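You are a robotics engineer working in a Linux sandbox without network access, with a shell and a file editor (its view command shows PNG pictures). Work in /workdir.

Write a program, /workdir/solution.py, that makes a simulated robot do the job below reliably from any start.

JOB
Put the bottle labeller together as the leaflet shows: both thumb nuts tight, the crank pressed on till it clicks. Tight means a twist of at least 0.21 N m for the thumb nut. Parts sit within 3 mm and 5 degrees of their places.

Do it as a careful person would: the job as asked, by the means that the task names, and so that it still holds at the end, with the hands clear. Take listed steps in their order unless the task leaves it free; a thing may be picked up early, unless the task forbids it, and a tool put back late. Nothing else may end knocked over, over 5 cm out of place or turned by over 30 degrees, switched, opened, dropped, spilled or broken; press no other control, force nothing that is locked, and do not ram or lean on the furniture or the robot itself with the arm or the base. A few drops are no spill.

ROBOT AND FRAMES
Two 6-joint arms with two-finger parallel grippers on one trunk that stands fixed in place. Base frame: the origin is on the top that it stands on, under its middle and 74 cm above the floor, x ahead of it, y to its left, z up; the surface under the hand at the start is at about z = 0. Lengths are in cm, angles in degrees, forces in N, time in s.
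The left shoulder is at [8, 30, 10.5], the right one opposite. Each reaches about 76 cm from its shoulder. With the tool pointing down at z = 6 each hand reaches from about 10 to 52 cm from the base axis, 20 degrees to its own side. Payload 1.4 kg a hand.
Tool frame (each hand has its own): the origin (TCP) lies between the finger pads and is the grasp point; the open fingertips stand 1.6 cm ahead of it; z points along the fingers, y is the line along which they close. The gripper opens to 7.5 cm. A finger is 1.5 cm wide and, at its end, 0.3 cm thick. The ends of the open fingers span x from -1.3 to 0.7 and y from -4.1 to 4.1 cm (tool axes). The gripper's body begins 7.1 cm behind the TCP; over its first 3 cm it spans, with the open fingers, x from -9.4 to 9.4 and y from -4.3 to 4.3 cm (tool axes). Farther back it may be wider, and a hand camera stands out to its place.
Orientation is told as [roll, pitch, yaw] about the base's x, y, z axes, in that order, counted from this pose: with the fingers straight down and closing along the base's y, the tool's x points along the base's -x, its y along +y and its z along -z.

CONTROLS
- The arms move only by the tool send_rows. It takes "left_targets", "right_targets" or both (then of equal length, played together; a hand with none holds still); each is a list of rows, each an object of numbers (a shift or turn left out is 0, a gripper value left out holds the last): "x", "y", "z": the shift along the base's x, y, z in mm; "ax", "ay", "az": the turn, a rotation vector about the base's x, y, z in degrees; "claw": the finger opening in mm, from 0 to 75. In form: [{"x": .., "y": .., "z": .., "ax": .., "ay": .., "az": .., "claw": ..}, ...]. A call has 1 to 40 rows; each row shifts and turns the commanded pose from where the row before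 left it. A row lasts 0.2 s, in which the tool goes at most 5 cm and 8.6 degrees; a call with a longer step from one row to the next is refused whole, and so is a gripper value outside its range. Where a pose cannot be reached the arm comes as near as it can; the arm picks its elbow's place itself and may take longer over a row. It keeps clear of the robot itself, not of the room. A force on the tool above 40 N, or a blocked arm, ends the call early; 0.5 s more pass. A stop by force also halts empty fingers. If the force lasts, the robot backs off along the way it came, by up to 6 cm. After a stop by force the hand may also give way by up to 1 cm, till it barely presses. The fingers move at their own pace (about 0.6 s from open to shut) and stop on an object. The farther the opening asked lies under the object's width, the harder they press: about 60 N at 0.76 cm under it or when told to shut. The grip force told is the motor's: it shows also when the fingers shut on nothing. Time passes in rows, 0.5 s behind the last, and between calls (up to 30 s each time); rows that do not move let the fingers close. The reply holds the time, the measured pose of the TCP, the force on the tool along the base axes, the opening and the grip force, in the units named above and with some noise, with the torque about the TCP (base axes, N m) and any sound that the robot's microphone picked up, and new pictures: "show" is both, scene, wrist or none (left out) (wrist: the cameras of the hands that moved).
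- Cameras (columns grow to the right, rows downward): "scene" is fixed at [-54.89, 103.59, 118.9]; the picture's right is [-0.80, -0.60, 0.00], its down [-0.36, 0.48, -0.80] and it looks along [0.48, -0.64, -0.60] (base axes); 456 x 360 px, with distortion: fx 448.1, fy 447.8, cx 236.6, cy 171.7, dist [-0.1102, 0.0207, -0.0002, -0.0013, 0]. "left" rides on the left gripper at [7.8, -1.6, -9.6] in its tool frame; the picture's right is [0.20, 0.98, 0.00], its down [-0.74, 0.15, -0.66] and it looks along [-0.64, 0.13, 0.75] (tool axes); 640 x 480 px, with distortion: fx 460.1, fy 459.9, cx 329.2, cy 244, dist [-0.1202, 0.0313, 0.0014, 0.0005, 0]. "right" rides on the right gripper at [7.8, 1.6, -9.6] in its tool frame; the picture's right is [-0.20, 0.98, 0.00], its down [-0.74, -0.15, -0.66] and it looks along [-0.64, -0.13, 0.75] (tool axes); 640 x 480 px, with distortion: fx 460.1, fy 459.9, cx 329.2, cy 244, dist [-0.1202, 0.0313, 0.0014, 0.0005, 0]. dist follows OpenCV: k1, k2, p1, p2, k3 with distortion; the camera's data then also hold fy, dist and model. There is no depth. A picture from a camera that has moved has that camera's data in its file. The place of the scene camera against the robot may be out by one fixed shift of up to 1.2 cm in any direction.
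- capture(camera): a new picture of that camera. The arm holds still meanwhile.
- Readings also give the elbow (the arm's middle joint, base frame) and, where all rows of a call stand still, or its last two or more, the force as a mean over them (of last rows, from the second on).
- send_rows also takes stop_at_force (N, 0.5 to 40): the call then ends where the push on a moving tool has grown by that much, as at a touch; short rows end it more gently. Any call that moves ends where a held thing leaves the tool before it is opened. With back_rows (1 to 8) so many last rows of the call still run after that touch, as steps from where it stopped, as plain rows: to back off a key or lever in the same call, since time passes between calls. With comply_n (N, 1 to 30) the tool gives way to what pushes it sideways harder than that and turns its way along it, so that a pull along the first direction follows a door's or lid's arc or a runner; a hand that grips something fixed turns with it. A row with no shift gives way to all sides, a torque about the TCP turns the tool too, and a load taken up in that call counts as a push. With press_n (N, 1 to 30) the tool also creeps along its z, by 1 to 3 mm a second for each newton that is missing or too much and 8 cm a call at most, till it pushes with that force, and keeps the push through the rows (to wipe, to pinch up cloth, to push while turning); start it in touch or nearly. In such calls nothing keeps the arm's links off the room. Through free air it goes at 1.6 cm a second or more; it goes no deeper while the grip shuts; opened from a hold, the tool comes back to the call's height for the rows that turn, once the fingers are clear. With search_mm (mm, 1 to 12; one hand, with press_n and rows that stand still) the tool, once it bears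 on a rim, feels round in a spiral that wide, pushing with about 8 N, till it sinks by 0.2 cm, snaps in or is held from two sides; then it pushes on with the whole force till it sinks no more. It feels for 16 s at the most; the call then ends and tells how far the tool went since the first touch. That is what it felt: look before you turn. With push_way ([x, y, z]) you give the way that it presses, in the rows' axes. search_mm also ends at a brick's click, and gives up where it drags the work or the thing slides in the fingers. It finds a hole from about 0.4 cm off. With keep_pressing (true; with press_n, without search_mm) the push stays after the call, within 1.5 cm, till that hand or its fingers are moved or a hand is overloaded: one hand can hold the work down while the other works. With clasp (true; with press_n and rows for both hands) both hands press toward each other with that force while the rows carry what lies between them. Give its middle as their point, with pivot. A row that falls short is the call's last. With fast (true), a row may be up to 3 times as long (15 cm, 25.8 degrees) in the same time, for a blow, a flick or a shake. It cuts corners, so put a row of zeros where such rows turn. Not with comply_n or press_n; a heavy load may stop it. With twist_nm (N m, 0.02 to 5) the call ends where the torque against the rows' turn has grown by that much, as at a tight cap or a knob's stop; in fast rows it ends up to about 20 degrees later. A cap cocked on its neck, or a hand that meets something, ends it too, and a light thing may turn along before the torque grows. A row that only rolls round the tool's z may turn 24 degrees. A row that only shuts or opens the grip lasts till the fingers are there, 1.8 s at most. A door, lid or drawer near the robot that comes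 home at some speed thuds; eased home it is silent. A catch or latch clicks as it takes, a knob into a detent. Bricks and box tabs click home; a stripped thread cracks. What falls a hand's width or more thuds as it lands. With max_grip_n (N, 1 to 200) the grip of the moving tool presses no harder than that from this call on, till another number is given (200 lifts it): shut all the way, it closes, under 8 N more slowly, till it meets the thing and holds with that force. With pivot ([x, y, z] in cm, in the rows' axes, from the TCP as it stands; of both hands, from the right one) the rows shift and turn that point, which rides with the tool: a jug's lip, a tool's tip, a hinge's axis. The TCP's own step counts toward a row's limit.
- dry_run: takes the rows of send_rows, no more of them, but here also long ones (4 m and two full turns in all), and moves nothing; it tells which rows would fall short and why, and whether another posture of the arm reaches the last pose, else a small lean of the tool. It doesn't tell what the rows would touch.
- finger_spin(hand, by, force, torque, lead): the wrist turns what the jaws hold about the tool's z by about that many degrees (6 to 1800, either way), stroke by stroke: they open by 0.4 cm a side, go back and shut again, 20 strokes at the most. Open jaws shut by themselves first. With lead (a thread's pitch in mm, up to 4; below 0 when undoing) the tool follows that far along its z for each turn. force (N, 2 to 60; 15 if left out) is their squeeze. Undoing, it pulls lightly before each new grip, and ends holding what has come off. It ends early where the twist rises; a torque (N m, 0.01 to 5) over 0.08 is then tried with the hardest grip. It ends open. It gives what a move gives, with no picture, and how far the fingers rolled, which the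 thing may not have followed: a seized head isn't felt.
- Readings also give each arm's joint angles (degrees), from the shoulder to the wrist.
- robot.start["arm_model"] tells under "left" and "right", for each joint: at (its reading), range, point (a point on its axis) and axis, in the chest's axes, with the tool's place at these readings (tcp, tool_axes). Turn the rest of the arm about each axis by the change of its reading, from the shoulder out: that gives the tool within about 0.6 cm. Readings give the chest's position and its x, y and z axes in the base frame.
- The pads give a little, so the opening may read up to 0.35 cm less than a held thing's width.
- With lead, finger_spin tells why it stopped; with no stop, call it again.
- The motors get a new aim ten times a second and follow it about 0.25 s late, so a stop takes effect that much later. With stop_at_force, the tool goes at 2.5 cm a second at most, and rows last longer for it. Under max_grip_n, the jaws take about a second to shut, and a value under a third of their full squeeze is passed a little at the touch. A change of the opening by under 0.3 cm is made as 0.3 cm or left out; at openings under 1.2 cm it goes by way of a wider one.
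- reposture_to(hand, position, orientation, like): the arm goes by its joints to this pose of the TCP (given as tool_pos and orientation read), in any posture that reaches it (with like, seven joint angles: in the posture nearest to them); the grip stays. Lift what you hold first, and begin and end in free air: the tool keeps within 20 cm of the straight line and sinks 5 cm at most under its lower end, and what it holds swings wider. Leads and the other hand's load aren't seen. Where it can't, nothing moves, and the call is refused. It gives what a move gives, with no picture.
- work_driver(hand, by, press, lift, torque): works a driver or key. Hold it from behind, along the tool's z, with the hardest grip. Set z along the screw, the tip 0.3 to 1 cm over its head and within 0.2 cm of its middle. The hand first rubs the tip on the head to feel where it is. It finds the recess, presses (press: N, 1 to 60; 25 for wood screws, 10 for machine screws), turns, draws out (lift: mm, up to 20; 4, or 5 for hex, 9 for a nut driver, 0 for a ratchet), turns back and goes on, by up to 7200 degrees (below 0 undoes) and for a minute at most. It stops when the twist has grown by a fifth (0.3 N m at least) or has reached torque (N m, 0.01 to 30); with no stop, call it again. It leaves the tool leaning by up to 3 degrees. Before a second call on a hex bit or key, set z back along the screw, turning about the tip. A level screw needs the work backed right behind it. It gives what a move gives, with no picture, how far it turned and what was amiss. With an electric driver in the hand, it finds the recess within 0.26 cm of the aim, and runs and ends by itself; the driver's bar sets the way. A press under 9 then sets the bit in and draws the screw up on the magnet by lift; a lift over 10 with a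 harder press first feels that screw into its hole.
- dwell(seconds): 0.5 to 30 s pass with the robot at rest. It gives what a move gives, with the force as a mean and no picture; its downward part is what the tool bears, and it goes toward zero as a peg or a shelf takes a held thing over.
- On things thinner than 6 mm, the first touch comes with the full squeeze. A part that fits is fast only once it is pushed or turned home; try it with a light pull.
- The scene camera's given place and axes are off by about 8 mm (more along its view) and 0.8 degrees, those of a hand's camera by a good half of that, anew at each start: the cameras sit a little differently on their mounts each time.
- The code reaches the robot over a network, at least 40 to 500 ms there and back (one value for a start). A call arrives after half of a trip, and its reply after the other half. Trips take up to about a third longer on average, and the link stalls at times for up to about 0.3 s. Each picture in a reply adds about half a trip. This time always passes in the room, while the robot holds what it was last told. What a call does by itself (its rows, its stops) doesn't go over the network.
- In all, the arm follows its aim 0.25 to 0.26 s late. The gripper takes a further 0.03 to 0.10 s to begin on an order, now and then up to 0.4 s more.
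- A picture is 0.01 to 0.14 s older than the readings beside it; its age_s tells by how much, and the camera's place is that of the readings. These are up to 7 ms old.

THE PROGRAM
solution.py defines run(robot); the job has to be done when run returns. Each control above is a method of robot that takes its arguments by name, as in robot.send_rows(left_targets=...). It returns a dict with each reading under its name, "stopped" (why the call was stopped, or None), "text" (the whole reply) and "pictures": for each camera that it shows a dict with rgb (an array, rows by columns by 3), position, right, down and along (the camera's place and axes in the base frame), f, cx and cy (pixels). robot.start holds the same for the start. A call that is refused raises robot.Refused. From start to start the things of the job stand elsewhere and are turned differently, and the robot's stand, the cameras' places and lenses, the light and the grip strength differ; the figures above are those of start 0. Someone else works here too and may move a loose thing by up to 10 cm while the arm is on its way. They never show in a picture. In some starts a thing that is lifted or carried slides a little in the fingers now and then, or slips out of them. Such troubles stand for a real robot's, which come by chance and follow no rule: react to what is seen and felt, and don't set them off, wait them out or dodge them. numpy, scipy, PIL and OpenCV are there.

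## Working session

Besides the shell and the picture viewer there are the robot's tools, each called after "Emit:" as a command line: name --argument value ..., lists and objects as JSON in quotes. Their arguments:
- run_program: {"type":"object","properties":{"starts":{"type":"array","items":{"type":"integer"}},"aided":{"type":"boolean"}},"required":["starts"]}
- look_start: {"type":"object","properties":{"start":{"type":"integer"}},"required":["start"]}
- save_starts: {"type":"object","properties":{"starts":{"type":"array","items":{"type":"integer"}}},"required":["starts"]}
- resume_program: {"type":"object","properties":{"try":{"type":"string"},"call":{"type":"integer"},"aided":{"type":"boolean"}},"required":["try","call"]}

Start 0 reads:
time_s: 0.0
left_tool_pos: [39.78, 29.62, 11.48]
left_orientation: [-0.3, 0.7, 0.1]
left_force: [0.3, -0.4, 0.7]
left_moment: [-0.03, 0.01, -0.01]
left_gripper_width: 7.5
left_finger_force: 0.1
left_joint angles: [0.4, 25.3, 0.0, 76.0, 79.4, 89.7, 0.5]
left_elbow: [19.31, 29.9, 34.41]
right_tool_pos: [20.6, -52.06, 11.96]
right_orientation: [-0.6, 0.2, -0.1]
right_force: [-0.7, 0.0, 0.0]
right_moment: [0.01, 0.01, -0.01]
right_gripper_width: 7.5
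right_finger_force: 0.0
right_joint angles: [-49.0, 3.9, 0.0, 101.8, 74.0, 90.5, -48.8]
right_elbow: [8.5, -32.91, 36.78]
chest position: [-0.01, 0.0, 10.49]
chest axes: [[1.0, 0.0, 0.0], [0.0, 1.0, 0.0], [0.0, 0.0, 1.0]]
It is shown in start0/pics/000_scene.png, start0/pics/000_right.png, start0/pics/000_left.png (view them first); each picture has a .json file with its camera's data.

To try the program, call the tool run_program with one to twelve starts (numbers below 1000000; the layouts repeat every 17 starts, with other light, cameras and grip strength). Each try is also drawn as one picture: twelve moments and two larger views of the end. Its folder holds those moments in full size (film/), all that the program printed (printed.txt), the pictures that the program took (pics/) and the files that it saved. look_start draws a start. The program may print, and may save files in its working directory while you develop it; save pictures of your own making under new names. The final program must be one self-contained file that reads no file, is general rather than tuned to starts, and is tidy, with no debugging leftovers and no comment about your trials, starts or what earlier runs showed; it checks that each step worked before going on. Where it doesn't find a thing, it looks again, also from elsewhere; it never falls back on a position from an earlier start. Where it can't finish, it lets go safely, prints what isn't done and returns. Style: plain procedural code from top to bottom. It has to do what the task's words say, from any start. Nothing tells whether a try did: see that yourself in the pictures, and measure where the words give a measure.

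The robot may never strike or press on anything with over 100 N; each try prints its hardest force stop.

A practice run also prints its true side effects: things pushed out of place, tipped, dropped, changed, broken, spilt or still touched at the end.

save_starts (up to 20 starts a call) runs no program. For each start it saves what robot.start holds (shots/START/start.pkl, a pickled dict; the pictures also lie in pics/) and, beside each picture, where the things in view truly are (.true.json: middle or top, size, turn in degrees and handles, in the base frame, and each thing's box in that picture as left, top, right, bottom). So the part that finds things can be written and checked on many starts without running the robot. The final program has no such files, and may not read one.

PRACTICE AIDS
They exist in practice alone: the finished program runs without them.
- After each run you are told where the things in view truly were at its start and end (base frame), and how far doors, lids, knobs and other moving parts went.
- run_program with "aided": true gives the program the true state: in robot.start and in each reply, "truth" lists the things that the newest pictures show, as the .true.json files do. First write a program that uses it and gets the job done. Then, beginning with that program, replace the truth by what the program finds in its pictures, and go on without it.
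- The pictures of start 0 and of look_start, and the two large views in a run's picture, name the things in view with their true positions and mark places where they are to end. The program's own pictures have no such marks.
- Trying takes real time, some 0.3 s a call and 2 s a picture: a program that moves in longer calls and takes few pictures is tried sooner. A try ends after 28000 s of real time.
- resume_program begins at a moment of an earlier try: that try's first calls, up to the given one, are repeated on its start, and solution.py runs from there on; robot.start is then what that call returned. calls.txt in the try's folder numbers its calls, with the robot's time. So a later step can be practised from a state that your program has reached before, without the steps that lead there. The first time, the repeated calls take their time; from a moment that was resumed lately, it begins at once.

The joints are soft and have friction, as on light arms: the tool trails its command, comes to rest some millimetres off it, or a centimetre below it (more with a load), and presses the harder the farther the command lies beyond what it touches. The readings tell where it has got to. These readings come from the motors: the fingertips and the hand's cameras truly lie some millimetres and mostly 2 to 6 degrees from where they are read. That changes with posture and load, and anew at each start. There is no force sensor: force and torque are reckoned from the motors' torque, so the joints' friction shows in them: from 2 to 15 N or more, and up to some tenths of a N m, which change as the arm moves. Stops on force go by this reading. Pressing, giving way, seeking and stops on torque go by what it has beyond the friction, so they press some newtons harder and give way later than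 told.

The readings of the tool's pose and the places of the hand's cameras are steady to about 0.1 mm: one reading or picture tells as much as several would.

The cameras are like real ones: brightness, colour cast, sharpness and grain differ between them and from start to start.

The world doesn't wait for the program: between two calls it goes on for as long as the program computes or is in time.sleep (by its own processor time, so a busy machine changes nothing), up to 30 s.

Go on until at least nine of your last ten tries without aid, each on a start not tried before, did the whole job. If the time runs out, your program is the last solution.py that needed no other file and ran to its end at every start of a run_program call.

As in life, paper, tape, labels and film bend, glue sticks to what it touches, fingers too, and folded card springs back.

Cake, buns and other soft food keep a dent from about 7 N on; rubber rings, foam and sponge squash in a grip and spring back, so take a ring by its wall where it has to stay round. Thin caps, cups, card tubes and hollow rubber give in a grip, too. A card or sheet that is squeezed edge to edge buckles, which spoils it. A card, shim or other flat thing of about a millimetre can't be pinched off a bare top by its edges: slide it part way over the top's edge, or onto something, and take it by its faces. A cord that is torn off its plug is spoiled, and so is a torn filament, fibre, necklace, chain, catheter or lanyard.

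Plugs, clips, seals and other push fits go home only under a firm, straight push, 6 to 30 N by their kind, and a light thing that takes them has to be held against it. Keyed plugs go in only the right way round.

```bash
cd /workdir; ls -laR . | head -60; for f in start0/pics/*.json; do echo $f; cat $f; echo; done; nproc; free -g; python3 -V
```

```text
.:
total 16
drwxr-xr-x  4 agent agent 4096 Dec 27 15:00 .
drwxr-xr-x 22 root  root  4096 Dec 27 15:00 ..
drwxr-xr-x  2 agent agent 4096 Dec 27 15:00 pics
drwxr-xr-x  3 agent agent 4096 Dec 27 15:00 start0

./pics:
total 8
drwxr-xr-x 2 agent agent 4096 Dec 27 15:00 .
drwxr-xr-x 4 agent agent 4096 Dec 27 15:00 ..

./start0:
total 12
drwxr-xr-x 3 agent agent 4096 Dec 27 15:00 .
drwxr-xr-x 4 agent agent 4096 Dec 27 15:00 ..
drwxr-xr-x 2 agent agent 4096 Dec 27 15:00 pics

./start0/pics:
total 960
drwxr-xr-x 2 agent agent   4096 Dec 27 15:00 .
drwxr-xr-x 3 agent agent   4096 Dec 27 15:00 ..
-rw-r--r-- 1 agent agent    274 Jan  1  1970 000_left.json
-rw-r--r-- 1 agent agent 360593 Jan  1  1970 000_left.png
-rw-r--r-- 1 agent agent    274 Jan  1  1970 000_right.json
-rw-r--r-- 1 agent agent 325860 Jan  1  1970 000_right.png
-rw-r--r-- 1 agent agent    277 Jan  1  1970 000_scene.json
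-rw-r--r-- 1 agent agent 267954 Jan  1  1970 000_scene.png
start0/pics/000_left.json
{"position": [32.09, 28.04, 21.29], "right": [-0.2054, 0.9787, -0.0031], "down": [0.7471, 0.1588, 0.6455], "along": [0.6323, 0.1302, -0.7637], "f": 460.1, "cx": 329.2, "cy": 244.0, "fy": 459.9, "dist": [-0.1202, 0.0313, 0.0014, 0.0005, 0], "model": "radial", "age_s": 0.124}
start0/pics/000_right.json
{"position": [12.81, -50.35, 21.56], "right": [0.2049, 0.9787, -0.0114], "down": [0.7416, -0.1476, 0.6544], "along": [0.6387, -0.1426, -0.7561], "f": 460.1, "cx": 329.2, "cy": 244.0, "fy": 459.9, "dist": [-0.1202, 0.0313, 0.0014, 0.0005, 0], "model": "radial", "age_s": 0.1}
start0/pics/000_scene.json
{"position": [-54.89, 103.59, 118.9], "right": [-0.7981, -0.6025, 0.0], "down": [-0.3627, 0.4805, -0.7985], "along": [0.4811, -0.6373, -0.602], "f": 448.1, "cx": 236.6, "cy": 171.7, "fy": 447.8, "dist": [-0.1102, 0.0207, -0.0002, -0.0013, 0], "model": "radial", "age_s": 0.111}
2
               total        used        free      shared  buff/cache   available
Mem:               3           0           3           0           0           3
Swap:              0           0           0
Python 3.13.15
```

View /workdir/start0/pics/000_scene.png

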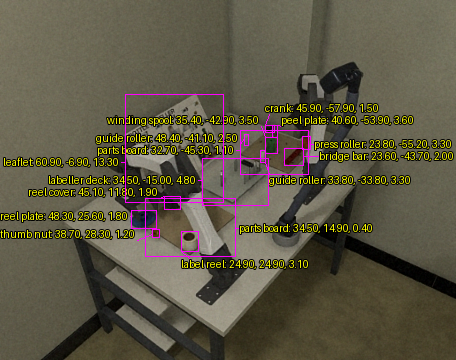

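View /workdir/start0/pics/000_right.png

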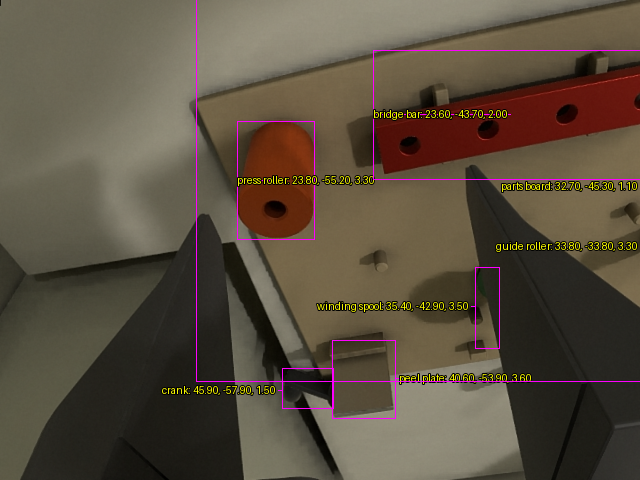

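View /workdir/start0/pics/000_left.png

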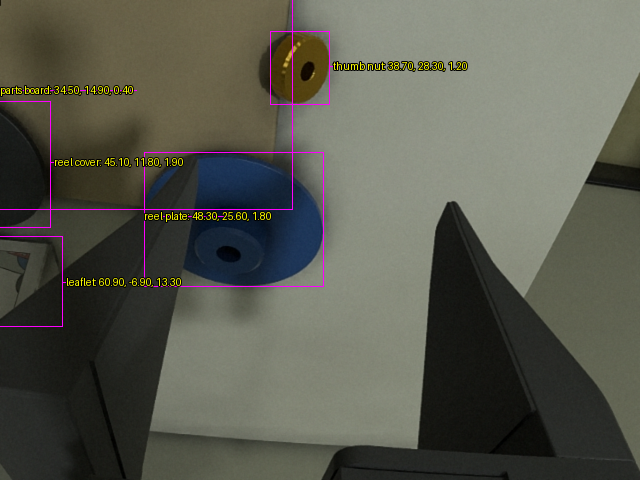

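Emit:
save_starts --starts '[0,1,2,3,4,5,6,7,8,9,10,11,12,13,14,15,16]'

```text
shots/0: start.pkl, pics/000_scene.true.json, pics/000_right.true.json, pics/000_left.true.json
shots/1: start.pkl, pics/000_scene.true.json, pics/000_right.true.json, pics/000_left.true.json
shots/2: start.pkl, pics/000_scene.true.json, pics/000_right.true.json, pics/000_left.true.json
shots/3: start.pkl, pics/000_scene.true.json, pics/000_right.true.json, pics/000_left.true.json
shots/4: start.pkl, pics/000_scene.true.json, pics/000_right.true.json, pics/000_left.true.json
shots/5: start.pkl, pics/000_scene.true.json, pics/000_right.true.json, pics/000_left.true.json
shots/6: start.pkl, pics/000_scene.true.json, pics/000_right.true.json, pics/000_left.true.json
shots/7: start.pkl, pics/000_scene.true.json, pics/000_right.true.json, pics/000_left.true.json
shots/8: start.pkl, pics/000_scene.true.json, pics/000_right.true.json, pics/000_left.true.json
shots/9: start.pkl, pics/000_scene.true.json, pics/000_right.true.json, pics/000_left.true.json
shots/10: start.pkl, pics/000_scene.true.json, pics/000_right.true.json, pics/000_left.true.json
shots/11: start.pkl, pics/000_scene.true.json, pics/000_right.true.json, pics/000_left.true.json
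shots/12: start.pkl, pics/000_scene.true.json, pics/000_right.true.json, pics/000_left.true.json
shots/13: start.pkl, pics/000_scene.true.json, pics/000_right.true.json, pics/000_left.true.json
shots/14: start.pkl, pics/000_scene.true.json, pics/000_right.true.json, pics/000_left.true.json
shots/15: start.pkl, pics/000_scene.true.json, pics/000_right.true.json, pics/000_left.true.json
shots/16: start.pkl, pics/000_scene.true.json, pics/000_right.true.json, pics/000_left.true.json
```

Emit:
look_start --start 1

```text
time_s: 0.0
left_tool_pos: [39.64, 29.6, 11.5]
left_orientation: [-0.3, 1.1, 0.1]
left_force: [0.0, 0.9, 0.1]
left_moment: [-0.01, 0.06, 0.0]
left_gripper_width: 7.51
left_finger_force: 0.1
left_joint angles: [0.4, 25.3, 0.0, 76.0, 79.8, 89.7, 0.5]
left_elbow: [19.29, 29.9, 34.39]
right_tool_pos: [19.23, -62.49, 12.34]
right_orientation: [-0.7, -0.7, -0.4]
right_force: [-0.3, 0.7, -0.3]
right_moment: [0.0, 0.01, 0.03]
right_gripper_width: 7.51
right_finger_force: 0.1
right_joint angles: [-61.7, 20.9, 0.0, 80.1, 78.2, 89.7, -61.3]
right_elbow: [11.41, -39.99, 35.21]
chest position: [-0.0, -0.0, 10.5]
chest axes: [[1.0, 0.0, 0.0], [0.0, 1.0, 0.0], [0.0, 0.0, 1.0]]
pictures: runs/002_start1/pics/000_scene.png, runs/002_start1/pics/000_right.png, runs/002_start1/pics/000_left.png
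```

```bash
cd /workdir; ls -R shots/0 runs; cat shots/0/pics/000_scene.true.json; echo; python3 -c "
import pickle
s=pickle.load(open('shots/0/start.pkl','rb'))
for k,v in s.items():
    if k=='pictures':
        for c,p in v.items(): print(c,{a:(b if a!='rgb' else b.shape) for a,b in p.items()})
    else: print(k,repr(v))
"
```

```text
runs:
002_start1

runs/002_start1:
pics

runs/002_start1/pics:
000_left.json
000_left.png
000_right.json
000_right.png
000_scene.json
000_scene.png

shots/0:
pics
start.pkl

shots/0/pics:
000_left.json
000_left.png
000_left.true.json
000_right.json
000_right.png
000_right.true.json
000_scene.json
000_scene.png
000_scene.true.json
{"time_s": 0.0, "things": [{"name": "reel plate", "centre": [48.3, 25.6, 1.8], "size": [10.0, 10.0, 2.2], "yaw": -165.0, "tilt": 8, "foot_top_z": [-0.2, 3.8], "box": [131, 210, 156, 228]}, {"name": "label reel", "centre": [24.9, 24.9, 3.1], "size": [5.8, 5.8, 4.5], "yaw": -79.0, "tilt": 0, "foot_top_z": [0.8, 5.3], "box": [181, 231, 198, 251]}, {"name": "reel cover", "centre": [45.1, 11.8, 1.9], "size": [8.0, 8.0, 2.2], "yaw": -1.0, "tilt": 0, "foot_top_z": [0.8, 3.0], "box": [164, 196, 180, 209]}, {"name": "guide roller", "centre": [33.8, -33.8, 3.3], "size": [2.2, 2.2, 5.0], "yaw": -133.0, "tilt": 0, "foot_top_z": [0.8, 5.8], "box": [260, 150, 265, 162]}, {"name": "guide roller", "centre": [48.4, -41.1, 2.5], "size": [2.2, 2.2, 5.0], "yaw": -111.0, "tilt": 0, "foot_top_z": [0.0, 5.0], "box": [244, 134, 248, 145]}, {"name": "press roller", "centre": [23.8, -55.2, 3.3], "size": [3.2, 3.2, 5.0], "yaw": -72.0, "tilt": 0, "foot_top_z": [0.8, 5.8], "box": [302, 136, 310, 149]}, {"name": "bridge bar", "centre": [23.6, -43.7, 2.0], "size": [13.6, 2.6, 0.8], "yaw": -87.0, "tilt": 0, "foot_top_z": [1.6, 2.4], "box": [284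, 148, 303, 165]}, {"name": "peel plate", "centre": [40.6, -53.9, 3.6], "size": [4.0, 0.5, 5.6], "yaw": -87.0, "tilt": 0, "foot_top_z": [0.8, 6.4], "box": [272, 125, 277, 137]}, {"name": "winding spool", "centre": [35.4, -42.9, 3.5], "size": [5.2, 5.2, 5.4], "yaw": -169.0, "tilt": 0, "foot_top_z": [0.8, 6.2], "box": [265, 137, 277, 153]}, {"name": "thumb nut", "centre": [38.7, 28.3, 1.2], "size": [3.0, 3.0, 1.4], "yaw": 111.0, "tilt": 48, "foot_top_z": [-0.7, 3.0], "box": [152, 229, 159, 237]}, {"name": "crank", "centre": [45.9, -57.9, 1.5], "size": [2.4, 6.0, 4.5], "yaw": -98.0, "tilt": 94, "foot_top_z": [-0.7, 3.6], "box": [265, 125, 274, 132]}, {"name": "parts board", "centre": [32.7, -45.3, 1.1], "size": [25.6, 25.6, 2.2], "yaw": -87.0, "tilt": 0, "foot_top_z": [0.0, 2.2], "box": [240, 130, 308, 174]}, {"name": "parts board", "centre": [34.5, 14.9, 0.4], "size": [25.6, 25.6, 0.8], "yaw": -92.0, "tilt": 0, "foot_top_z": [0.0, 0.8], "box": [145, 198, 235, 256]}, {"name": "labeller deck", "centre": [34.5, -15.0, 4.8], "size": [25.2, 16.0, 9.5], "yaw": -90.0, "tilt": 0, "foot_top_z": [0.0, 9.5], "box": [202, 158, 268, 205]}, {"name": "leaflet", "centre": [60.9, -6.9, 13.3], "size": [42.0, 19.3, 26.5], "yaw": -89.0, "tilt": 0, "foot_top_z": [0.0, 26.5], "box": [125, 94, 223, 202]}]}
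stopped None
text 'time_s: 0.0\nleft_tool_pos: [39.78, 29.62, 11.48]\nleft_orientation: [-0.3, 0.7, 0.1]\nleft_force: [0.3, -0.4, 0.7]\nleft_moment: [-0.03, 0.01, -0.01]\nleft_gripper_width: 7.5\nleft_finger_force: 0.1\nleft_joint angles: [0.4, 25.3, 0.0, 76.0, 79.4, 89.7, 0.5]\nleft_elbow: [19.31, 29.9, 34.41]\nright_tool_pos: [20.6, -52.06, 11.96]\nright_orientation: [-0.6, 0.2, -0.1]\nright_force: [-0.7, 0.0, 0.0]\nright_moment: [0.01, 0.01, -0.01]\nright_gripper_width: 7.5\nright_finger_force: 0.0\nright_joint angles: [-49.0, 3.9, 0.0, 101.8, 74.0, 90.5, -48.8]\nright_elbow: [8.5, -32.91, 36.78]\nchest position: [-0.01, 0.0, 10.49]\nchest axes: [[1.0, 0.0, 0.0], [0.0, 1.0, 0.0], [0.0, 0.0, 1.0]]'
time_s 0.0
left_tool_pos [39.78, 29.62, 11.48]
left_orientation [-0.3, 0.7, 0.1]
left_force [0.3, -0.4, 0.7]
left_moment [-0.03, 0.01, -0.01]
left_gripper_width 7.5
left_finger_force 0.1
left_joint angles [0.4, 25.3, 0.0, 76.0, 79.4, 89.7, 0.5]
left_elbow [19.31, 29.9, 34.41]
right_tool_pos [20.6, -52.06, 11.96]
right_orientation [-0.6, 0.2, -0.1]
right_force [-0.7, 0.0, 0.0]
right_moment [0.01, 0.01, -0.01]
right_gripper_width 7.5
right_finger_force 0.0
right_joint angles [-49.0, 3.9, 0.0, 101.8, 74.0, 90.5, -48.8]
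right_elbow [8.5, -32.91, 36.78]
chest position [-0.01, 0.0, 10.49]
chest axes [[1.0, 0.0, 0.0], [0.0, 1.0, 0.0], [0.0, 0.0, 1.0]]
scene {'position': array([-54.89, 103.59, 118.9 ]), 'right': array([-0.7981, -0.6025,  0.    ]), 'down': array([-0.3627,  0.4805, -0.7985]), 'along': array([ 0.4811, -0.6373, -0.602 ]), 'f': 448.1, 'cx': 236.6, 'cy': 171.7, 'fy': 447.8, 'dist': array([-0.1102,  0.0207, -0.0002, -0.0013,  0.    ]), 'model': 'radial', 'age_s': 0.111, 'rgb': (360, 456, 3)}
right {'position': array([ 12.81, -50.35,  21.56]), 'right': array([ 0.2049,  0.9787, -0.0114]), 'down': array([ 0.7416, -0.1476,  0.6544]), 'along': array([ 0.6387, -0.1426, -0.7561]), 'f': 460.1, 'cx': 329.2, 'cy': 244.0, 'fy': 459.9, 'dist': array([-0.1202,  0.0313,  0.0014,  0.0005,  0.    ]), 'model': 'radial', 'age_s': 0.1, 'rgb': (480, 640, 3)}
left {'position': array([32.09, 28.04, 21.29]), 'right': array([-0.2054,  0.9787, -0.0031]), 'down': array([0.7471, 0.1588, 0.6455]), 'along': array([ 0.6323,  0.1302, -0.7637]), 'f': 460.1, 'cx': 329.2, 'cy': 244.0, 'fy': 459.9, 'dist': array([-0.1202,  0.0313,  0.0014,  0.0005,  0.    ]), 'model': 'radial', 'age_s': 0.124, 'rgb': (480, 640, 3)}
arm_model {'left': {'at': [0.44, 25.25, 0.0, 76.03, 79.42, 89.68, 0.55], 'range': [[-148.0, 173.0], [-88.0, 118.0], [0.0, 0.0], [2.0, 175.0], [-88.0, 88.0], [2.0, 178.0], [-118.0, 118.0]], 'point': [[6.0, 30.0, -4.09], [8.0, 29.98, 0.0], [8.0, 29.98, 0.0], [19.26, 29.9, 23.88], [44.46, 29.7, 24.97], [48.32, 29.68, 17.52], [44.33, 29.69, 14.04]], 'axis': [[0.0, 0.0, -1.0], [0.0076, 1.0, 0.0], [0.0, 0.0, 0.0], [0.0076, 1.0, 0.0], [0.0076, 1.0, 0.0], [0.9999, -0.0076, -0.0123], [0.0123, 0.0055, 0.9999]], 'slides': [False, False, False, False, False, False, False], 'tcp': [39.77, 29.61, 1.0], 'tool_axes': [[-0.9999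, -0.002, 0.0123], [-0.002, 1.0, -0.0055], [-0.0123, -0.0055, -0.9999]]}, 'right': {'at': [-48.98, 3.92, 0.0, 101.83, 73.98, 90.54, -48.83], 'range': [[-148.0, 173.0], [-88.0, 118.0], [0.0, 0.0], [2.0, 175.0], [-88.0, 88.0], [2.0, 178.0], [-118.0, 118.0]], 'point': [[6.0, -30.0, -4.09], [7.31, -31.51, 0.0], [7.31, -31.51, 0.0], [8.5, -32.87, 26.34], [25.04, -51.89, 25.47], [27.66, -54.89, 18.09], [25.05, -51.95, 14.54]], 'axis': [[0.0, 0.0, 1.0], [0.7544, 0.6564, 0.0], [0.0, 0.0, 0.0], [0.7544, 0.6564, 0.0], [0.7544, 0.6564, 0.0], [-0.6564, 0.7544, -0.0048], [-0.004, -0.0098, -0.9999]], 'slides': [False, False, False, False, False, False, False], 'tcp': [20.6, -52.07, 1.46], 'tool_axes': [[-1.0, 0.0026, 0.004], [0.0026, 1.0, -0.0098], [-0.004, -0.0098, -0.9999]]}}
```

View /workdir/runs/002_start1/pics/000_scene.png

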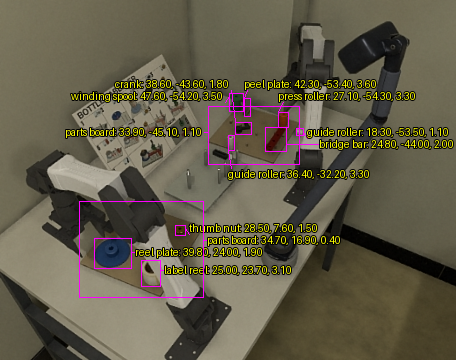

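```bash
cd /workdir; cat > show_truth.py <<'E'
import json,sys,pickle
for s in range(17):
    seen={}
    for c in ['scene','left','right']:
        for t in json.load(open(f'shots/{s}/pics/000_{c}.true.json'))['things']:
            seen[(t['name'],tuple(t['centre']))]=t
    st=pickle.load(open(f'shots/{s}/start.pkl','rb'))
    print('==',s, st['left_tool_pos'],st['right_tool_pos'],st['pictures']['scene']['position'],st['pictures']['scene']['f'],st['pictures']['left']['f'])
    for k in sorted(seen):
        t=seen[k]
        print('  ',t['name'],t['centre'],t['size'],t['yaw'],t['tilt'],{a:b for a,b in t.items() if a not in('name','centre','size','yaw','tilt','box','foot_top_z')} or '')
E
python3 show_truth.py
python3 -c "
import cv2,numpy as np
ims=[cv2.imread(f'shots/{s}/pics/000_scene.png') for s in range(16)]
print([i.shape for i in ims])
ims=[cv2.resize(i,(456,360)) for i in ims]
cv2.imwrite('pics/m.png',np.vstack([np.hstack(ims[r*4:r*4+4]) for r in range(4)]))
"
```

```text
== 0 [39.78, 29.62, 11.48] [20.6, -52.06, 11.96] [-54.89 103.59 118.9 ] 448.1 460.1
   bridge bar [23.6, -43.7, 2.0] [13.6, 2.6, 0.8] -87.0 0 
   crank [45.9, -57.9, 1.5] [2.4, 6.0, 4.5] -98.0 94 
   guide roller [33.8, -33.8, 3.3] [2.2, 2.2, 5.0] -133.0 0 
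   guide roller [48.4, -41.1, 2.5] [2.2, 2.2, 5.0] -111.0 0 
   label reel [24.9, 24.9, 3.1] [5.8, 5.8, 4.5] -79.0 0 
   labeller deck [34.5, -15.0, 4.8] [25.2, 16.0, 9.5] -90.0 0 
   leaflet [60.9, -6.9, 13.3] [42.0, 19.3, 26.5] -89.0 0 
   parts board [32.7, -45.3, 1.1] [25.6, 25.6, 2.2] -87.0 0 
   parts board [34.5, 14.9, 0.4] [25.6, 25.6, 0.8] -92.0 0 
   peel plate [40.6, -53.9, 3.6] [4.0, 0.5, 5.6] -87.0 0 
   press roller [23.8, -55.2, 3.3] [3.2, 3.2, 5.0] -72.0 0 
   reel cover [45.1, 11.8, 1.9] [8.0, 8.0, 2.2] -1.0 0 
   reel plate [48.3, 25.6, 1.8] [10.0, 10.0, 2.2] -165.0 8 
   thumb nut [38.7, 28.3, 1.2] [3.0, 3.0, 1.4] 111.0 48 
   winding spool [35.4, -42.9, 3.5] [5.2, 5.2, 5.4] -169.0 0 
== 1 [39.64, 29.6, 11.5] [19.23, -62.49, 12.34] [-27.17  70.08 102.58] 448.1 460.1
   bridge bar [24.8, -44.0, 2.0] [13.6, 2.6, 0.8] -84.0 0 
   crank [38.6, -43.6, 1.8] [2.4, 6.0, 4.5] -130.0 90 
   guide roller [18.3, -53.5, 1.1] [2.2, 2.2, 5.0] -80.0 90 
   guide roller [36.4, -32.2, 3.3] [2.2, 2.2, 5.0] 90.0 0 
   label reel [25.0, 23.7, 3.1] [5.8, 5.8, 4.5] -122.0 0 
   parts board [33.9, -45.1, 1.1] [25.6, 25.6, 2.2] -84.0 0 
   parts board [34.7, 16.9, 0.4] [25.6, 25.6, 0.8] -81.0 0 
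   peel plate [42.3, -53.4, 3.6] [4.0, 0.5, 5.6] -84.0 0 
   press roller [27.1, -54.3, 3.3] [3.2, 3.2, 5.0] -102.0 0 
   reel cover [42.5, 11.1, 1.9] [8.0, 8.0, 2.2] -81.0 0 
   reel plate [39.8, 24.0, 1.9] [10.0, 10.0, 2.2] -81.0 0 
   thumb nut [28.5, 7.6, 1.5] [3.0, 3.0, 1.4] -121.0 0 
   winding spool [47.6, -54.2, 3.5] [5.2, 5.2, 5.4] -34.0 0 
== 2 [39.68, 29.6, 11.49] [22.03, -51.11, 11.92] [-19.94  72.6  109.68] 448.1 460.1
   bridge bar [23.1, -42.5, 2.0] [13.6, 2.6, 0.8] -91.0 0 
   crank [33.1, -52.6, 1.8] [2.4, 6.0, 4.5] -145.0 90 
   guide roller [25.8, -55.4, 3.3] [2.2, 2.2, 5.0] 174.0 0 
   guide roller [31.9, -34.1, 3.3] [2.2, 2.2, 5.0] -47.0 0 
   labeller deck [34.5, -15.0, 4.8] [25.2, 16.0, 9.5] -90.0 0 
   leaflet [60.8, -10.1, 13.3] [42.0, 19.3, 26.5] -90.0 0 
   parts board [32.1, -44.7, 1.1] [25.6, 25.6, 2.2] -91.0 0 
   parts board [32.9, 16.7, 0.4] [25.6, 25.6, 0.8] -97.0 0 
   peel plate [39.4, -53.9, 3.6] [4.0, 0.5, 5.6] -91.0 0 
   press roller [49.8, -45.3, 1.5] [3.2, 3.2, 5.0] 88.0 90 
   reel plate [46.9, 25.5, 1.9] [10.0, 10.0, 2.2] -145.0 9 
   thumb nut [26.1, 9.6, 1.5] [3.0, 3.0, 1.4] -97.0 0 
   thumb nut [36.4, 24.9, 1.5] [3.0, 3.0, 1.4] 97.0 0 
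   winding spool [33.0, -44.7, 3.5] [5.2, 5.2, 5.4] 161.0 0 
== 3 [39.67, 29.61, 12.67] [19.79, -52.45, 11.98] [-46.89  72.25 147.31] 448.1 460.1
   bridge bar [25.5, -42.0, 2.0] [13.6, 2.6, 0.8] -90.0 0 
   crank [32.3, -40.1, 1.8] [2.4, 6.0, 4.5] -179.0 90 
   guide roller [34.1, -28.9, 2.5] [2.2, 2.2, 5.0] 111.0 44 
   guide roller [46.2, -54.9, 3.3] [2.2, 2.2, 5.0] 179.0 0 
   label reel [24.7, 18.4, 3.1] [5.8, 5.8, 4.5] -169.0 0 
   labeller deck [34.5, -15.0, 4.8] [25.2, 16.0, 9.5] -90.0 0 
   leaflet [59.6, -4.7, 13.3] [42.0, 19.3, 26.5] -91.0 0 
   parts board [34.0, 14.2, 0.4] [25.6, 25.6, 0.8] -87.0 0 
   parts board [34.5, -44.0, 1.1] [25.6, 25.6, 2.2] -90.0 0 
   peel plate [42.0, -53.0, 3.6] [4.0, 0.5, 5.6] -90.0 0 
   press roller [37.9, -54.8, 3.3] [3.2, 3.2, 5.0] -126.0 0 
   reel cover [43.3, 6.1, 1.9] [8.0, 8.0, 2.2] 90.0 0 
   reel plate [41.7, 27.8, 1.9] [10.0, 10.0, 2.2] -16.0 9 
   thumb nut [22.7, 4.4, 1.5] [3.0, 3.0, 1.4] 86.0 0 
   thumb nut [27.8, 3.0, 1.5] [3.0, 3.0, 1.4] -72.0 0 
   winding spool [49.0, -38.2, 3.2] [5.2, 5.2, 5.4] 39.0 12 
== 4 [39.86, 29.63, 11.41] [39.76, -29.6, 12.04] [-33.55  58.42 113.64] 448.1 460.1
   bridge bar [25.2, -42.0, 2.0] [13.6, 2.6, 0.8] -91.0 0 
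   crank [45.0, -34.3, 1.8] [2.4, 6.0, 4.5] 59.0 90 
   guide roller [40.9, -29.2, 2.0] [2.2, 2.2, 5.0] -123.0 64 
   label reel [27.9, 25.6, 3.1] [5.8, 5.8, 4.5] 147.0 0 
   labeller deck [34.5, -15.0, 4.8] [25.2, 16.0, 9.5] -90.0 0 
   leaflet [61.0, -7.5, 13.3] [42.0, 19.3, 26.5] -90.0 0 
   parts board [33.7, 13.5, 0.4] [25.6, 25.6, 0.8] -93.0 0 
   parts board [34.2, -44.2, 1.1] [25.6, 25.6, 2.2] -91.0 0 
   peel plate [41.6, -53.3, 3.6] [4.0, 0.5, 5.6] -91.0 0 
   press roller [42.1, -41.4, 3.3] [3.2, 3.2, 5.0] -39.0 0 
   reel cover [34.2, 7.4, 1.9] [8.0, 8.0, 2.2] 88.0 0 
   reel plate [47.1, 26.7, 1.8] [10.0, 10.0, 2.2] 167.0 8 
   thumb nut [21.1, 7.6, 1.5] [3.0, 3.0, 1.4] -134.0 0 
   thumb nut [28.2, 15.5, 1.5] [3.0, 3.0, 1.4] 179.0 0 
   winding spool [26.2, -55.9, 3.5] [5.2, 5.2, 5.4] -159.0 0 
== 5 [39.66, 29.61, 11.42] [39.76, -29.57, 12.04] [-94.94 165.63  64.1 ] 448.1 460.1
   crank [43.1, -51.5, 1.8] [2.4, 6.0, 4.5] -9.0 86 
   green roll-on bottle [53.8, 15.0, -23.2] [4.6, 3.3, 8.0] -82.0 0 
   labeller deck [34.5, -20.0, 4.8] [25.2, 16.0, 9.5] -90.0 0 
   leaflet [60.8, -12.5, 13.3] [42.0, 19.3, 26.5] -87.0 0 
   orange ball cup [45.3, 23.5, -26.2] [2.9, 2.9, 2.0] -90.0 0 
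   parts board [31.9, -50.3, 1.1] [25.6, 25.6, 2.2] -86.0 0 
   parts board [34.5, 9.0, 0.4] [25.6, 25.6, 0.8] -90.0 0 
   parts board [45.3, 15.0, -27.3] [25.6, 25.6, 1.4] -90.0 0 
   peel plate [40.0, -58.8, 3.6] [4.0, 0.5, 5.6] -86.0 0 
   press roller [30.6, -52.5, 3.3] [3.2, 3.2, 5.0] 171.0 0 
   purple ball cup [45.3, 15.0, -26.2] [2.9, 2.9, 2.0] -90.0 0 
   purple roll-on bottle [53.8, 23.5, -23.2] [4.6, 3.3, 8.0] -86.0 0 
   reel cover [20.3, 5.4, 1.5] [8.0, 8.0, 2.2] -10.0 16 
   reel plate [42.3, 22.9, 1.8] [10.0, 10.0, 2.2] -45.0 8 
   thumb nut [25.5, 22.7, 0.8] [3.0, 3.0, 1.4] 0.0 11 
   winding spool [37.4, -41.1, 3.5] [5.2, 5.2, 5.4] 86.0 0 
== 6 [39.72, 29.53, 11.5] [19.37, -62.08, 12.04] [-52.17  84.23 133.37] 448.1 460.1
   bridge bar [23.2, -44.3, 2.0] [13.6, 2.6, 0.8] -82.0 0 
   crank [35.6, -52.0, 1.8] [2.4, 6.0, 4.5] 65.0 90 
   guide roller [26.7, -41.8, 3.3] [2.2, 2.2, 5.0] -168.0 0 
   guide roller [48.4, -39.9, 2.5] [2.2, 2.2, 5.0] 166.0 0 
   label reel [20.9, 25.9, 3.1] [5.8, 5.8, 4.5] 166.0 0 
   parts board [32.4, -45.0, 1.1] [25.6, 25.6, 2.2] -82.0 0 
   parts board [33.0, 15.2, 0.4] [25.6, 25.6, 0.8] -93.0 0 
   peel plate [41.1, -52.8, 3.6] [4.0, 0.5, 5.6] -82.0 0 
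   press roller [32.7, -38.3, 3.3] [3.2, 3.2, 5.0] 4.0 0 
   reel cover [39.4, 7.8, 1.9] [8.0, 8.0, 2.2] -93.0 0 
   reel plate [42.3, 19.9, 1.9] [10.0, 10.0, 2.2] 75.0 0 
   thumb nut [20.7, 5.4, 1.5] [3.0, 3.0, 1.4] -60.0 0 
   thumb nut [30.3, 6.1, 1.5] [3.0, 3.0, 1.4] 90.0 0 
   winding spool [41.2, -36.7, 3.5] [5.2, 5.2, 5.4] -99.0 0 
== 7 [39.79, 29.58, 11.53] [16.66, -53.88, 12.04] [-2.64 47.74 89.76] 364.3 460.1
   bridge bar [23.2, -42.8, 2.0] [13.6, 2.6, 0.8] -87.0 0 
   crank [35.8, -44.3, 1.8] [2.4, 6.0, 4.5] 60.0 90 
   guide roller [25.7, -54.4, 3.3] [2.2, 2.2, 5.0] -164.0 0 
   guide roller [31.3, -29.1, 2.0] [2.2, 2.2, 5.0] -143.0 64 
   label reel [22.0, 8.1, 3.1] [5.8, 5.8, 4.5] 83.0 0 
   labeller deck [34.5, -15.0, 4.8] [25.2, 16.0, 9.5] -90.0 0 
   leaflet [59.6, -7.7, 13.3] [42.0, 19.3, 26.5] -93.0 0 
   parts board [32.3, -44.3, 1.1] [25.6, 25.6, 2.2] -87.0 0 
   parts board [33.2, 17.0, 0.4] [25.6, 25.6, 0.8] -90.0 0 
   peel plate [40.3, -52.9, 3.6] [4.0, 0.5, 5.6] -87.0 0 
   press roller [36.3, -59.9, 1.6] [3.2, 3.2, 5.0] 0.0 91 
   reel cover [22.1, 24.0, 1.9] [8.0, 8.0, 2.2] -15.0 0 
   reel plate [39.3, 27.6, 1.9] [10.0, 10.0, 2.2] -20.0 0 
   thumb nut [28.7, 11.2, 1.5] [3.0, 3.0, 1.4] -115.0 0 
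   thumb nut [32.6, 5.8, 1.5] [3.0, 3.0, 1.4] 44.0 0 
   winding spool [41.7, -37.5, 3.5] [5.2, 5.2, 5.4] -123.0 0 
== 8 [39.7, 29.56, 11.96] [39.66, -29.61, 12.15] [  6.94 -28.78 107.76] 328.5 460.1
   bridge bar [25.5, -42.0, 2.0] [13.6, 2.6, 0.8] -90.0 0 
   crank [43.3, -40.6, 1.8] [2.4, 6.0, 4.5] 133.0 90 
   guide roller [25.0, -54.4, 3.3] [2.2, 2.2, 5.0] 161.0 0 
   guide roller [35.8, -29.2, 2.4] [2.2, 2.2, 5.0] 9.0 49 
   label reel [25.6, 26.1, 3.1] [5.8, 5.8, 4.5] 156.0 0 
   labeller deck [34.5, -15.0, 4.8] [25.2, 16.0, 9.5] -90.0 0 
   leaflet [60.3, -8.6, 13.3] [42.0, 19.3, 26.5] -91.0 0 
   parts board [34.5, -44.0, 1.1] [25.6, 25.6, 2.2] -90.0 0 
   parts board [34.5, 15.2, 0.4] [25.6, 25.6, 0.8] -83.0 0 
   peel plate [42.0, -53.0, 3.6] [4.0, 0.5, 5.6] -90.0 0 
   press roller [16.9, -49.8, 1.5] [3.2, 3.2, 5.0] -84.0 90 
   reel cover [42.2, 12.4, 1.9] [8.0, 8.0, 2.2] -13.0 0 
   reel plate [36.8, 26.1, 1.9] [10.0, 10.0, 2.2] -74.0 0 
   thumb nut [27.0, 17.1, 1.5] [3.0, 3.0, 1.4] 99.0 0 
   thumb nut [29.3, 12.1, 1.5] [3.0, 3.0, 1.4] 127.0 0 
   winding spool [48.6, -49.7, 3.3] [5.2, 5.2, 5.4] 180.0 14 
== 9 [39.76, 29.56, 11.66] [19.7, -52.63, 12.12] [-34.18  64.   103.01] 448.1 460.1
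   bridge bar [25.5, -42.0, 2.0] [13.6, 2.6, 0.8] -90.0 0 
   crank [40.5, -31.1, 1.4] [2.4, 6.0, 4.5] -6.0 90 
   guide roller [29.3, -37.9, 3.3] [2.2, 2.2, 5.0] -6.0 0 
   guide roller [51.0, -40.6, 1.1] [2.2, 2.2, 5.0] -89.0 90 
   label reel [21.5, 20.2, 3.1] [5.8, 5.8, 4.5] 17.0 0 
   labeller deck [34.5, -15.0, 4.8] [25.2, 16.0, 9.5] -90.0 0 
   leaflet [58.4, 1.0, 13.3] [42.0, 19.3, 26.5] -89.0 0 
   parts board [33.4, 12.6, 0.4] [25.6, 25.6, 0.8] -92.0 0 
   parts board [34.5, -44.0, 1.1] [25.6, 25.6, 2.2] -90.0 0 
   peel plate [42.0, -53.0, 3.6] [4.0, 0.5, 5.6] -90.0 0 
   press roller [36.9, -50.7, 3.3] [3.2, 3.2, 5.0] 127.0 0 
   reel cover [41.2, 9.3, 1.9] [8.0, 8.0, 2.2] -50.0 0 
   reel plate [39.6, 26.2, 1.8] [10.0, 10.0, 2.2] -129.0 8 
   thumb nut [27.5, 13.2, 1.5] [3.0, 3.0, 1.4] 90.0 0 
   thumb nut [30.9, 7.9, 1.5] [3.0, 3.0, 1.4] -80.0 0 
   winding spool [40.3, -38.4, 3.5] [5.2, 5.2, 5.4] 159.0 0 
== 10 [39.59, 29.59, 11.56] [18.48, -53.05, 12.08] [-38.69  68.34 149.45] 448.1 460.1
   bridge bar [25.5, -42.0, 2.0] [13.6, 2.6, 0.8] -90.0 0 
   crank [37.5, -50.3, 1.8] [2.4, 6.0, 4.5] -48.0 90 
   guide roller [17.2, -42.2, 1.1] [2.2, 2.2, 5.0] -89.0 90 
   guide roller [28.2, -28.9, 2.1] [2.2, 2.2, 5.0] -7.0 61 
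   label reel [22.7, 12.6, 3.1] [5.8, 5.8, 4.5] 105.0 0 
   labeller deck [34.5, -15.0, 4.8] [25.2, 16.0, 9.5] -90.0 0 
   leaflet [61.1, 3.2, 13.3] [42.0, 19.3, 26.5] -90.0 0 
   parts board [34.5, -44.0, 1.1] [25.6, 25.6, 2.2] -90.0 0 
   parts board [34.5, 14.0, 0.4] [25.6, 25.6, 0.8] -90.0 0 
   peel plate [42.0, -53.0, 3.6] [4.0, 0.5, 5.6] -90.0 0 
   press roller [30.9, -51.4, 3.3] [3.2, 3.2, 5.0] -46.0 0 
   reel cover [45.6, 5.6, 1.9] [8.0, 8.0, 2.2] -5.0 0 
   reel plate [38.6, 23.3, 1.9] [10.0, 10.0, 2.2] -132.0 0 
   thumb nut [25.6, 0.6, 1.2] [3.0, 3.0, 1.4] 44.0 48 
   thumb nut [34.5, 0.5, 1.1] [3.0, 3.0, 1.4] -70.0 46 
   winding spool [48.8, -35.8, 3.2] [5.2, 5.2, 5.4] 40.0 13 
== 11 [39.54, 29.59, 10.92] [15.69, -53.99, 13.29] [-5.13 50.51 76.13] 359.1 460.1
   bridge bar [22.5, -46.0, 2.0] [13.6, 2.6, 0.8] -88.0 0 
   crank [44.9, -48.8, 1.5] [2.4, 6.0, 4.5] 9.0 90 
   guide roller [31.1, -52.2, 3.3] [2.2, 2.2, 5.0] 151.0 0 
   guide roller [48.2, -55.3, 1.1] [2.2, 2.2, 5.0] 96.0 90 
   labeller deck [34.5, -20.0, 4.8] [25.2, 16.0, 9.5] -90.0 0 
   leaflet [58.2, -10.3, 13.3] [42.0, 19.3, 26.5] -94.0 0 
   parts board [29.6, 8.1, 0.4] [25.6, 25.6, 0.8] -90.0 0 
   parts board [31.5, -47.6, 1.1] [25.6, 25.6, 2.2] -88.0 0 
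   peel plate [39.4, -56.3, 3.6] [4.0, 0.5, 5.6] -88.0 0 
   press roller [29.0, -58.2, 3.3] [3.2, 3.2, 5.0] 37.0 0 
   reel cover [40.9, -1.3, 1.9] [8.0, 8.0, 2.2] -85.0 0 
   reel plate [22.3, 10.9, 1.9] [10.0, 10.0, 2.2] 172.0 0 
   thumb nut [29.0, -1.2, 1.5] [3.0, 3.0, 1.4] 97.0 0 
   winding spool [42.3, -38.1, 3.5] [5.2, 5.2, 5.4] -52.0 0 
== 12 [39.76, 29.53, 11.73] [18.98, -52.98, 12.17] [-54.25  60.08  93.06] 448.1 460.1
   bridge bar [26.2, -41.5, 2.0] [13.6, 2.6, 0.8] -88.0 0 
   crank [40.7, -42.0, 1.8] [2.4, 6.0, 4.5] -139.0 90 
   guide roller [32.9, -38.4, 3.3] [2.2, 2.2, 5.0] 26.0 0 
   guide roller [35.7, -57.8, 2.5] [2.2, 2.2, 5.0] -31.0 0 
   label reel [21.9, 23.1, 2.8] [5.8, 5.8, 4.5] 94.0 13 
   labeller deck [34.5, -15.0, 4.8] [25.2, 16.0, 9.5] -90.0 0 
   leaflet [61.8, -6.6, 13.3] [42.0, 19.3, 26.5] -90.0 0 
   parts board [35.2, -43.2, 1.1] [25.6, 25.6, 2.2] -88.0 0 
   parts board [36.2, 14.8, 0.4] [25.6, 25.6, 0.8] -88.0 0 
   peel plate [43.0, -52.0, 3.6] [4.0, 0.5, 5.6] -88.0 0 
   press roller [30.4, -51.8, 3.3] [3.2, 3.2, 5.0] -45.0 0 
   reel cover [44.1, 11.7, 1.9] [8.0, 8.0, 2.2] -160.0 0 
   reel plate [42.5, 24.8, 1.9] [10.0, 10.0, 2.2] -82.0 0 
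   thumb nut [20.7, 7.4, 0.7] [3.0, 3.0, 1.4] -153.0 0 
   thumb nut [31.8, 6.3, 1.5] [3.0, 3.0, 1.4] -93.0 0 
   winding spool [41.3, -32.7, 3.5] [5.2, 5.2, 5.4] 18.0 0 
== 13 [39.71, 29.57, 11.57] [18.66, -62.42, 12.16] [-12.68  27.28  95.26] 363.7 460.1
   bridge bar [23.5, -48.7, 2.0] [13.6, 2.6, 0.8] -86.0 0 
   crank [35.1, -54.8, 1.8] [2.4, 6.0, 4.5] -49.0 90 
   guide roller [21.6, -34.0, 1.1] [2.2, 2.2, 5.0] -177.0 90 
   guide roller [44.5, -54.9, 3.3] [2.2, 2.2, 5.0] -143.0 0 
   label reel [33.5, 22.3, 2.9] [5.8, 5.8, 4.5] 8.0 14 
   parts board [32.6, -50.1, 1.1] [25.6, 25.6, 2.2] -86.0 0 
   parts board [34.7, 8.4, 0.4] [25.6, 25.6, 0.8] -91.0 0 
   peel plate [40.7, -58.6, 3.6] [4.0, 0.5, 5.6] -86.0 0 
   press roller [22.7, -59.7, 3.3] [3.2, 3.2, 5.0] -74.0 0 
   reel cover [36.7, -1.1, 1.9] [8.0, 8.0, 2.2] 7.0 0 
   reel plate [46.2, 21.6, 1.8] [10.0, 10.0, 2.2] 174.0 9 
   thumb nut [23.9, 8.5, 1.5] [3.0, 3.0, 1.4] 76.0 0 
   thumb nut [47.2, 9.3, 1.5] [3.0, 3.0, 1.4] -177.0 0 
   winding spool [38.8, -38.4, 3.5] [5.2, 5.2, 5.4] 102.0 0 
== 14 [39.86, 29.64, 12.08] [19.36, -62.05, 12.06] [-38.94  67.22  91.45] 448.1 460.1
   bridge bar [25.6, -42.3, 2.0] [13.6, 2.6, 0.8] -89.0 0 
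   crank [34.0, -44.7, 1.8] [2.4, 6.0, 4.5] 170.0 90 
   guide roller [26.9, -55.6, 3.3] [2.2, 2.2, 5.0] -175.0 0 
   guide roller [33.8, -54.6, 3.3] [2.2, 2.2, 5.0] 93.0 0 
   label reel [24.7, 25.3, 3.1] [5.8, 5.8, 4.5] 174.0 0 
   leaflet [61.3, -7.2, 13.3] [42.0, 19.3, 26.5] -90.0 0 
   parts board [31.7, 16.5, 0.4] [25.6, 25.6, 0.8] -105.0 0 
   parts board [34.7, -44.2, 1.1] [25.6, 25.6, 2.2] -89.0 0 
   peel plate [42.3, -53.1, 3.6] [4.0, 0.5, 5.6] -89.0 0 
   press roller [45.8, -49.6, 3.3] [3.2, 3.2, 5.0] -24.0 0 
   reel cover [36.5, 8.0, 1.9] [8.0, 8.0, 2.2] -105.0 0 
   reel plate [43.4, 20.3, 1.9] [10.0, 10.0, 2.2] 79.0 0 
   thumb nut [27.8, 11.0, 1.5] [3.0, 3.0, 1.4] -129.0 0 
   thumb nut [48.5, 10.1, 0.7] [3.0, 3.0, 1.4] 5.0 0 
   winding spool [44.4, -40.9, 3.5] [5.2, 5.2, 5.4] -134.0 0 
== 15 [39.68, 29.59, 11.81] [20.42, -52.13, 11.98] [-8.39 -1.13 60.82] 224.7 460.1
   bridge bar [26.3, -40.8, 2.0] [13.6, 2.6, 0.8] -94.0 0 
   crank [25.7, -54.7, 1.5] [2.4, 6.0, 4.5] -94.0 89 
   guide roller [36.8, -33.5, 3.3] [2.2, 2.2, 5.0] 115.0 0 
   guide roller [37.0, -43.8, 3.3] [2.2, 2.2, 5.0] -68.0 0 
   label reel [24.2, 3.1, 3.1] [5.8, 5.8, 4.5] 173.0 0 
   labeller deck [34.5, -15.0, 4.8] [25.2, 16.0, 9.5] -90.0 0 
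   leaflet [60.4, -6.2, 13.3] [42.0, 19.3, 26.5] -85.0 0 
   parts board [28.7, 12.0, 0.4] [25.6, 25.6, 0.8] -90.0 0 
   parts board [35.1, -43.4, 1.1] [25.6, 25.6, 2.2] -94.0 0 
   peel plate [42.0, -52.9, 3.6] [4.0, 0.5, 5.6] -94.0 0 
   press roller [42.9, -59.6, 1.5] [3.2, 3.2, 5.0] -16.0 90 
   reel cover [35.5, 5.1, 1.9] [8.0, 8.0, 2.2] -90.0 0 
   reel plate [40.2, 25.5, 1.8] [10.0, 10.0, 2.2] 135.0 8 
   thumb nut [20.5, 13.9, 1.5] [3.0, 3.0, 1.4] 44.0 0 
   thumb nut [20.9, 25.7, 0.8] [3.0, 3.0, 1.4] -119.0 11 
   winding spool [43.7, -35.5, 3.5] [5.2, 5.2, 5.4] -94.0 0 
== 16 [39.8, 29.57, 10.91] [18.44, -52.98, 12.05] [ -4.99  76.19 107.36] 448.1 460.1
   bridge bar [25.3, -43.1, 2.0] [13.6, 2.6, 0.8] -90.0 0 
   crank [38.4, -41.7, 1.8] [2.4, 6.0, 4.5] -171.0 90 
   guide roller [29.5, -44.2, 3.3] [2.2, 2.2, 5.0] -59.0 0 
   guide roller [36.6, -36.3, 3.3] [2.2, 2.2, 5.0] -115.0 0 
   label reel [26.3, 27.4, 3.1] [5.8, 5.8, 4.5] 63.0 0 
   labeller deck [34.5, -15.0, 4.8] [25.2, 16.0, 9.5] -90.0 0 
   leaflet [60.7, -9.6, 13.3] [42.0, 19.3, 26.5] -92.0 0 
   parts board [34.3, -45.1, 1.1] [25.6, 25.6, 2.2] -90.0 0 
   parts board [35.5, 15.4, 0.4] [25.6, 25.6, 0.8] -93.0 0 
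   peel plate [41.8, -54.1, 3.6] [4.0, 0.5, 5.6] -90.0 0 
   press roller [36.2, -53.5, 3.3] [3.2, 3.2, 5.0] 118.0 0 
   reel plate [41.5, 24.0, 1.9] [10.0, 10.0, 2.2] -114.0 0 
   thumb nut [21.4, 3.6, 1.1] [3.0, 3.0, 1.4] -159.0 42 
   thumb nut [27.0, 2.4, 1.2] [3.0, 3.0, 1.4] 170.0 49 
   winding spool [25.2, -56.1, 3.5] [5.2, 5.2, 5.4] -131.0 0 
[(360, 456, 3), (360, 456, 3), (360, 456, 3), (360, 456, 3), (360, 456, 3), (360, 456, 3), (360, 456, 3), (360, 456, 3), (360, 456, 3), (360, 456, 3), (360, 456, 3), (360, 456, 3), (360, 456, 3), (360, 456, 3), (360, 456, 3), (360, 456, 3)]
```

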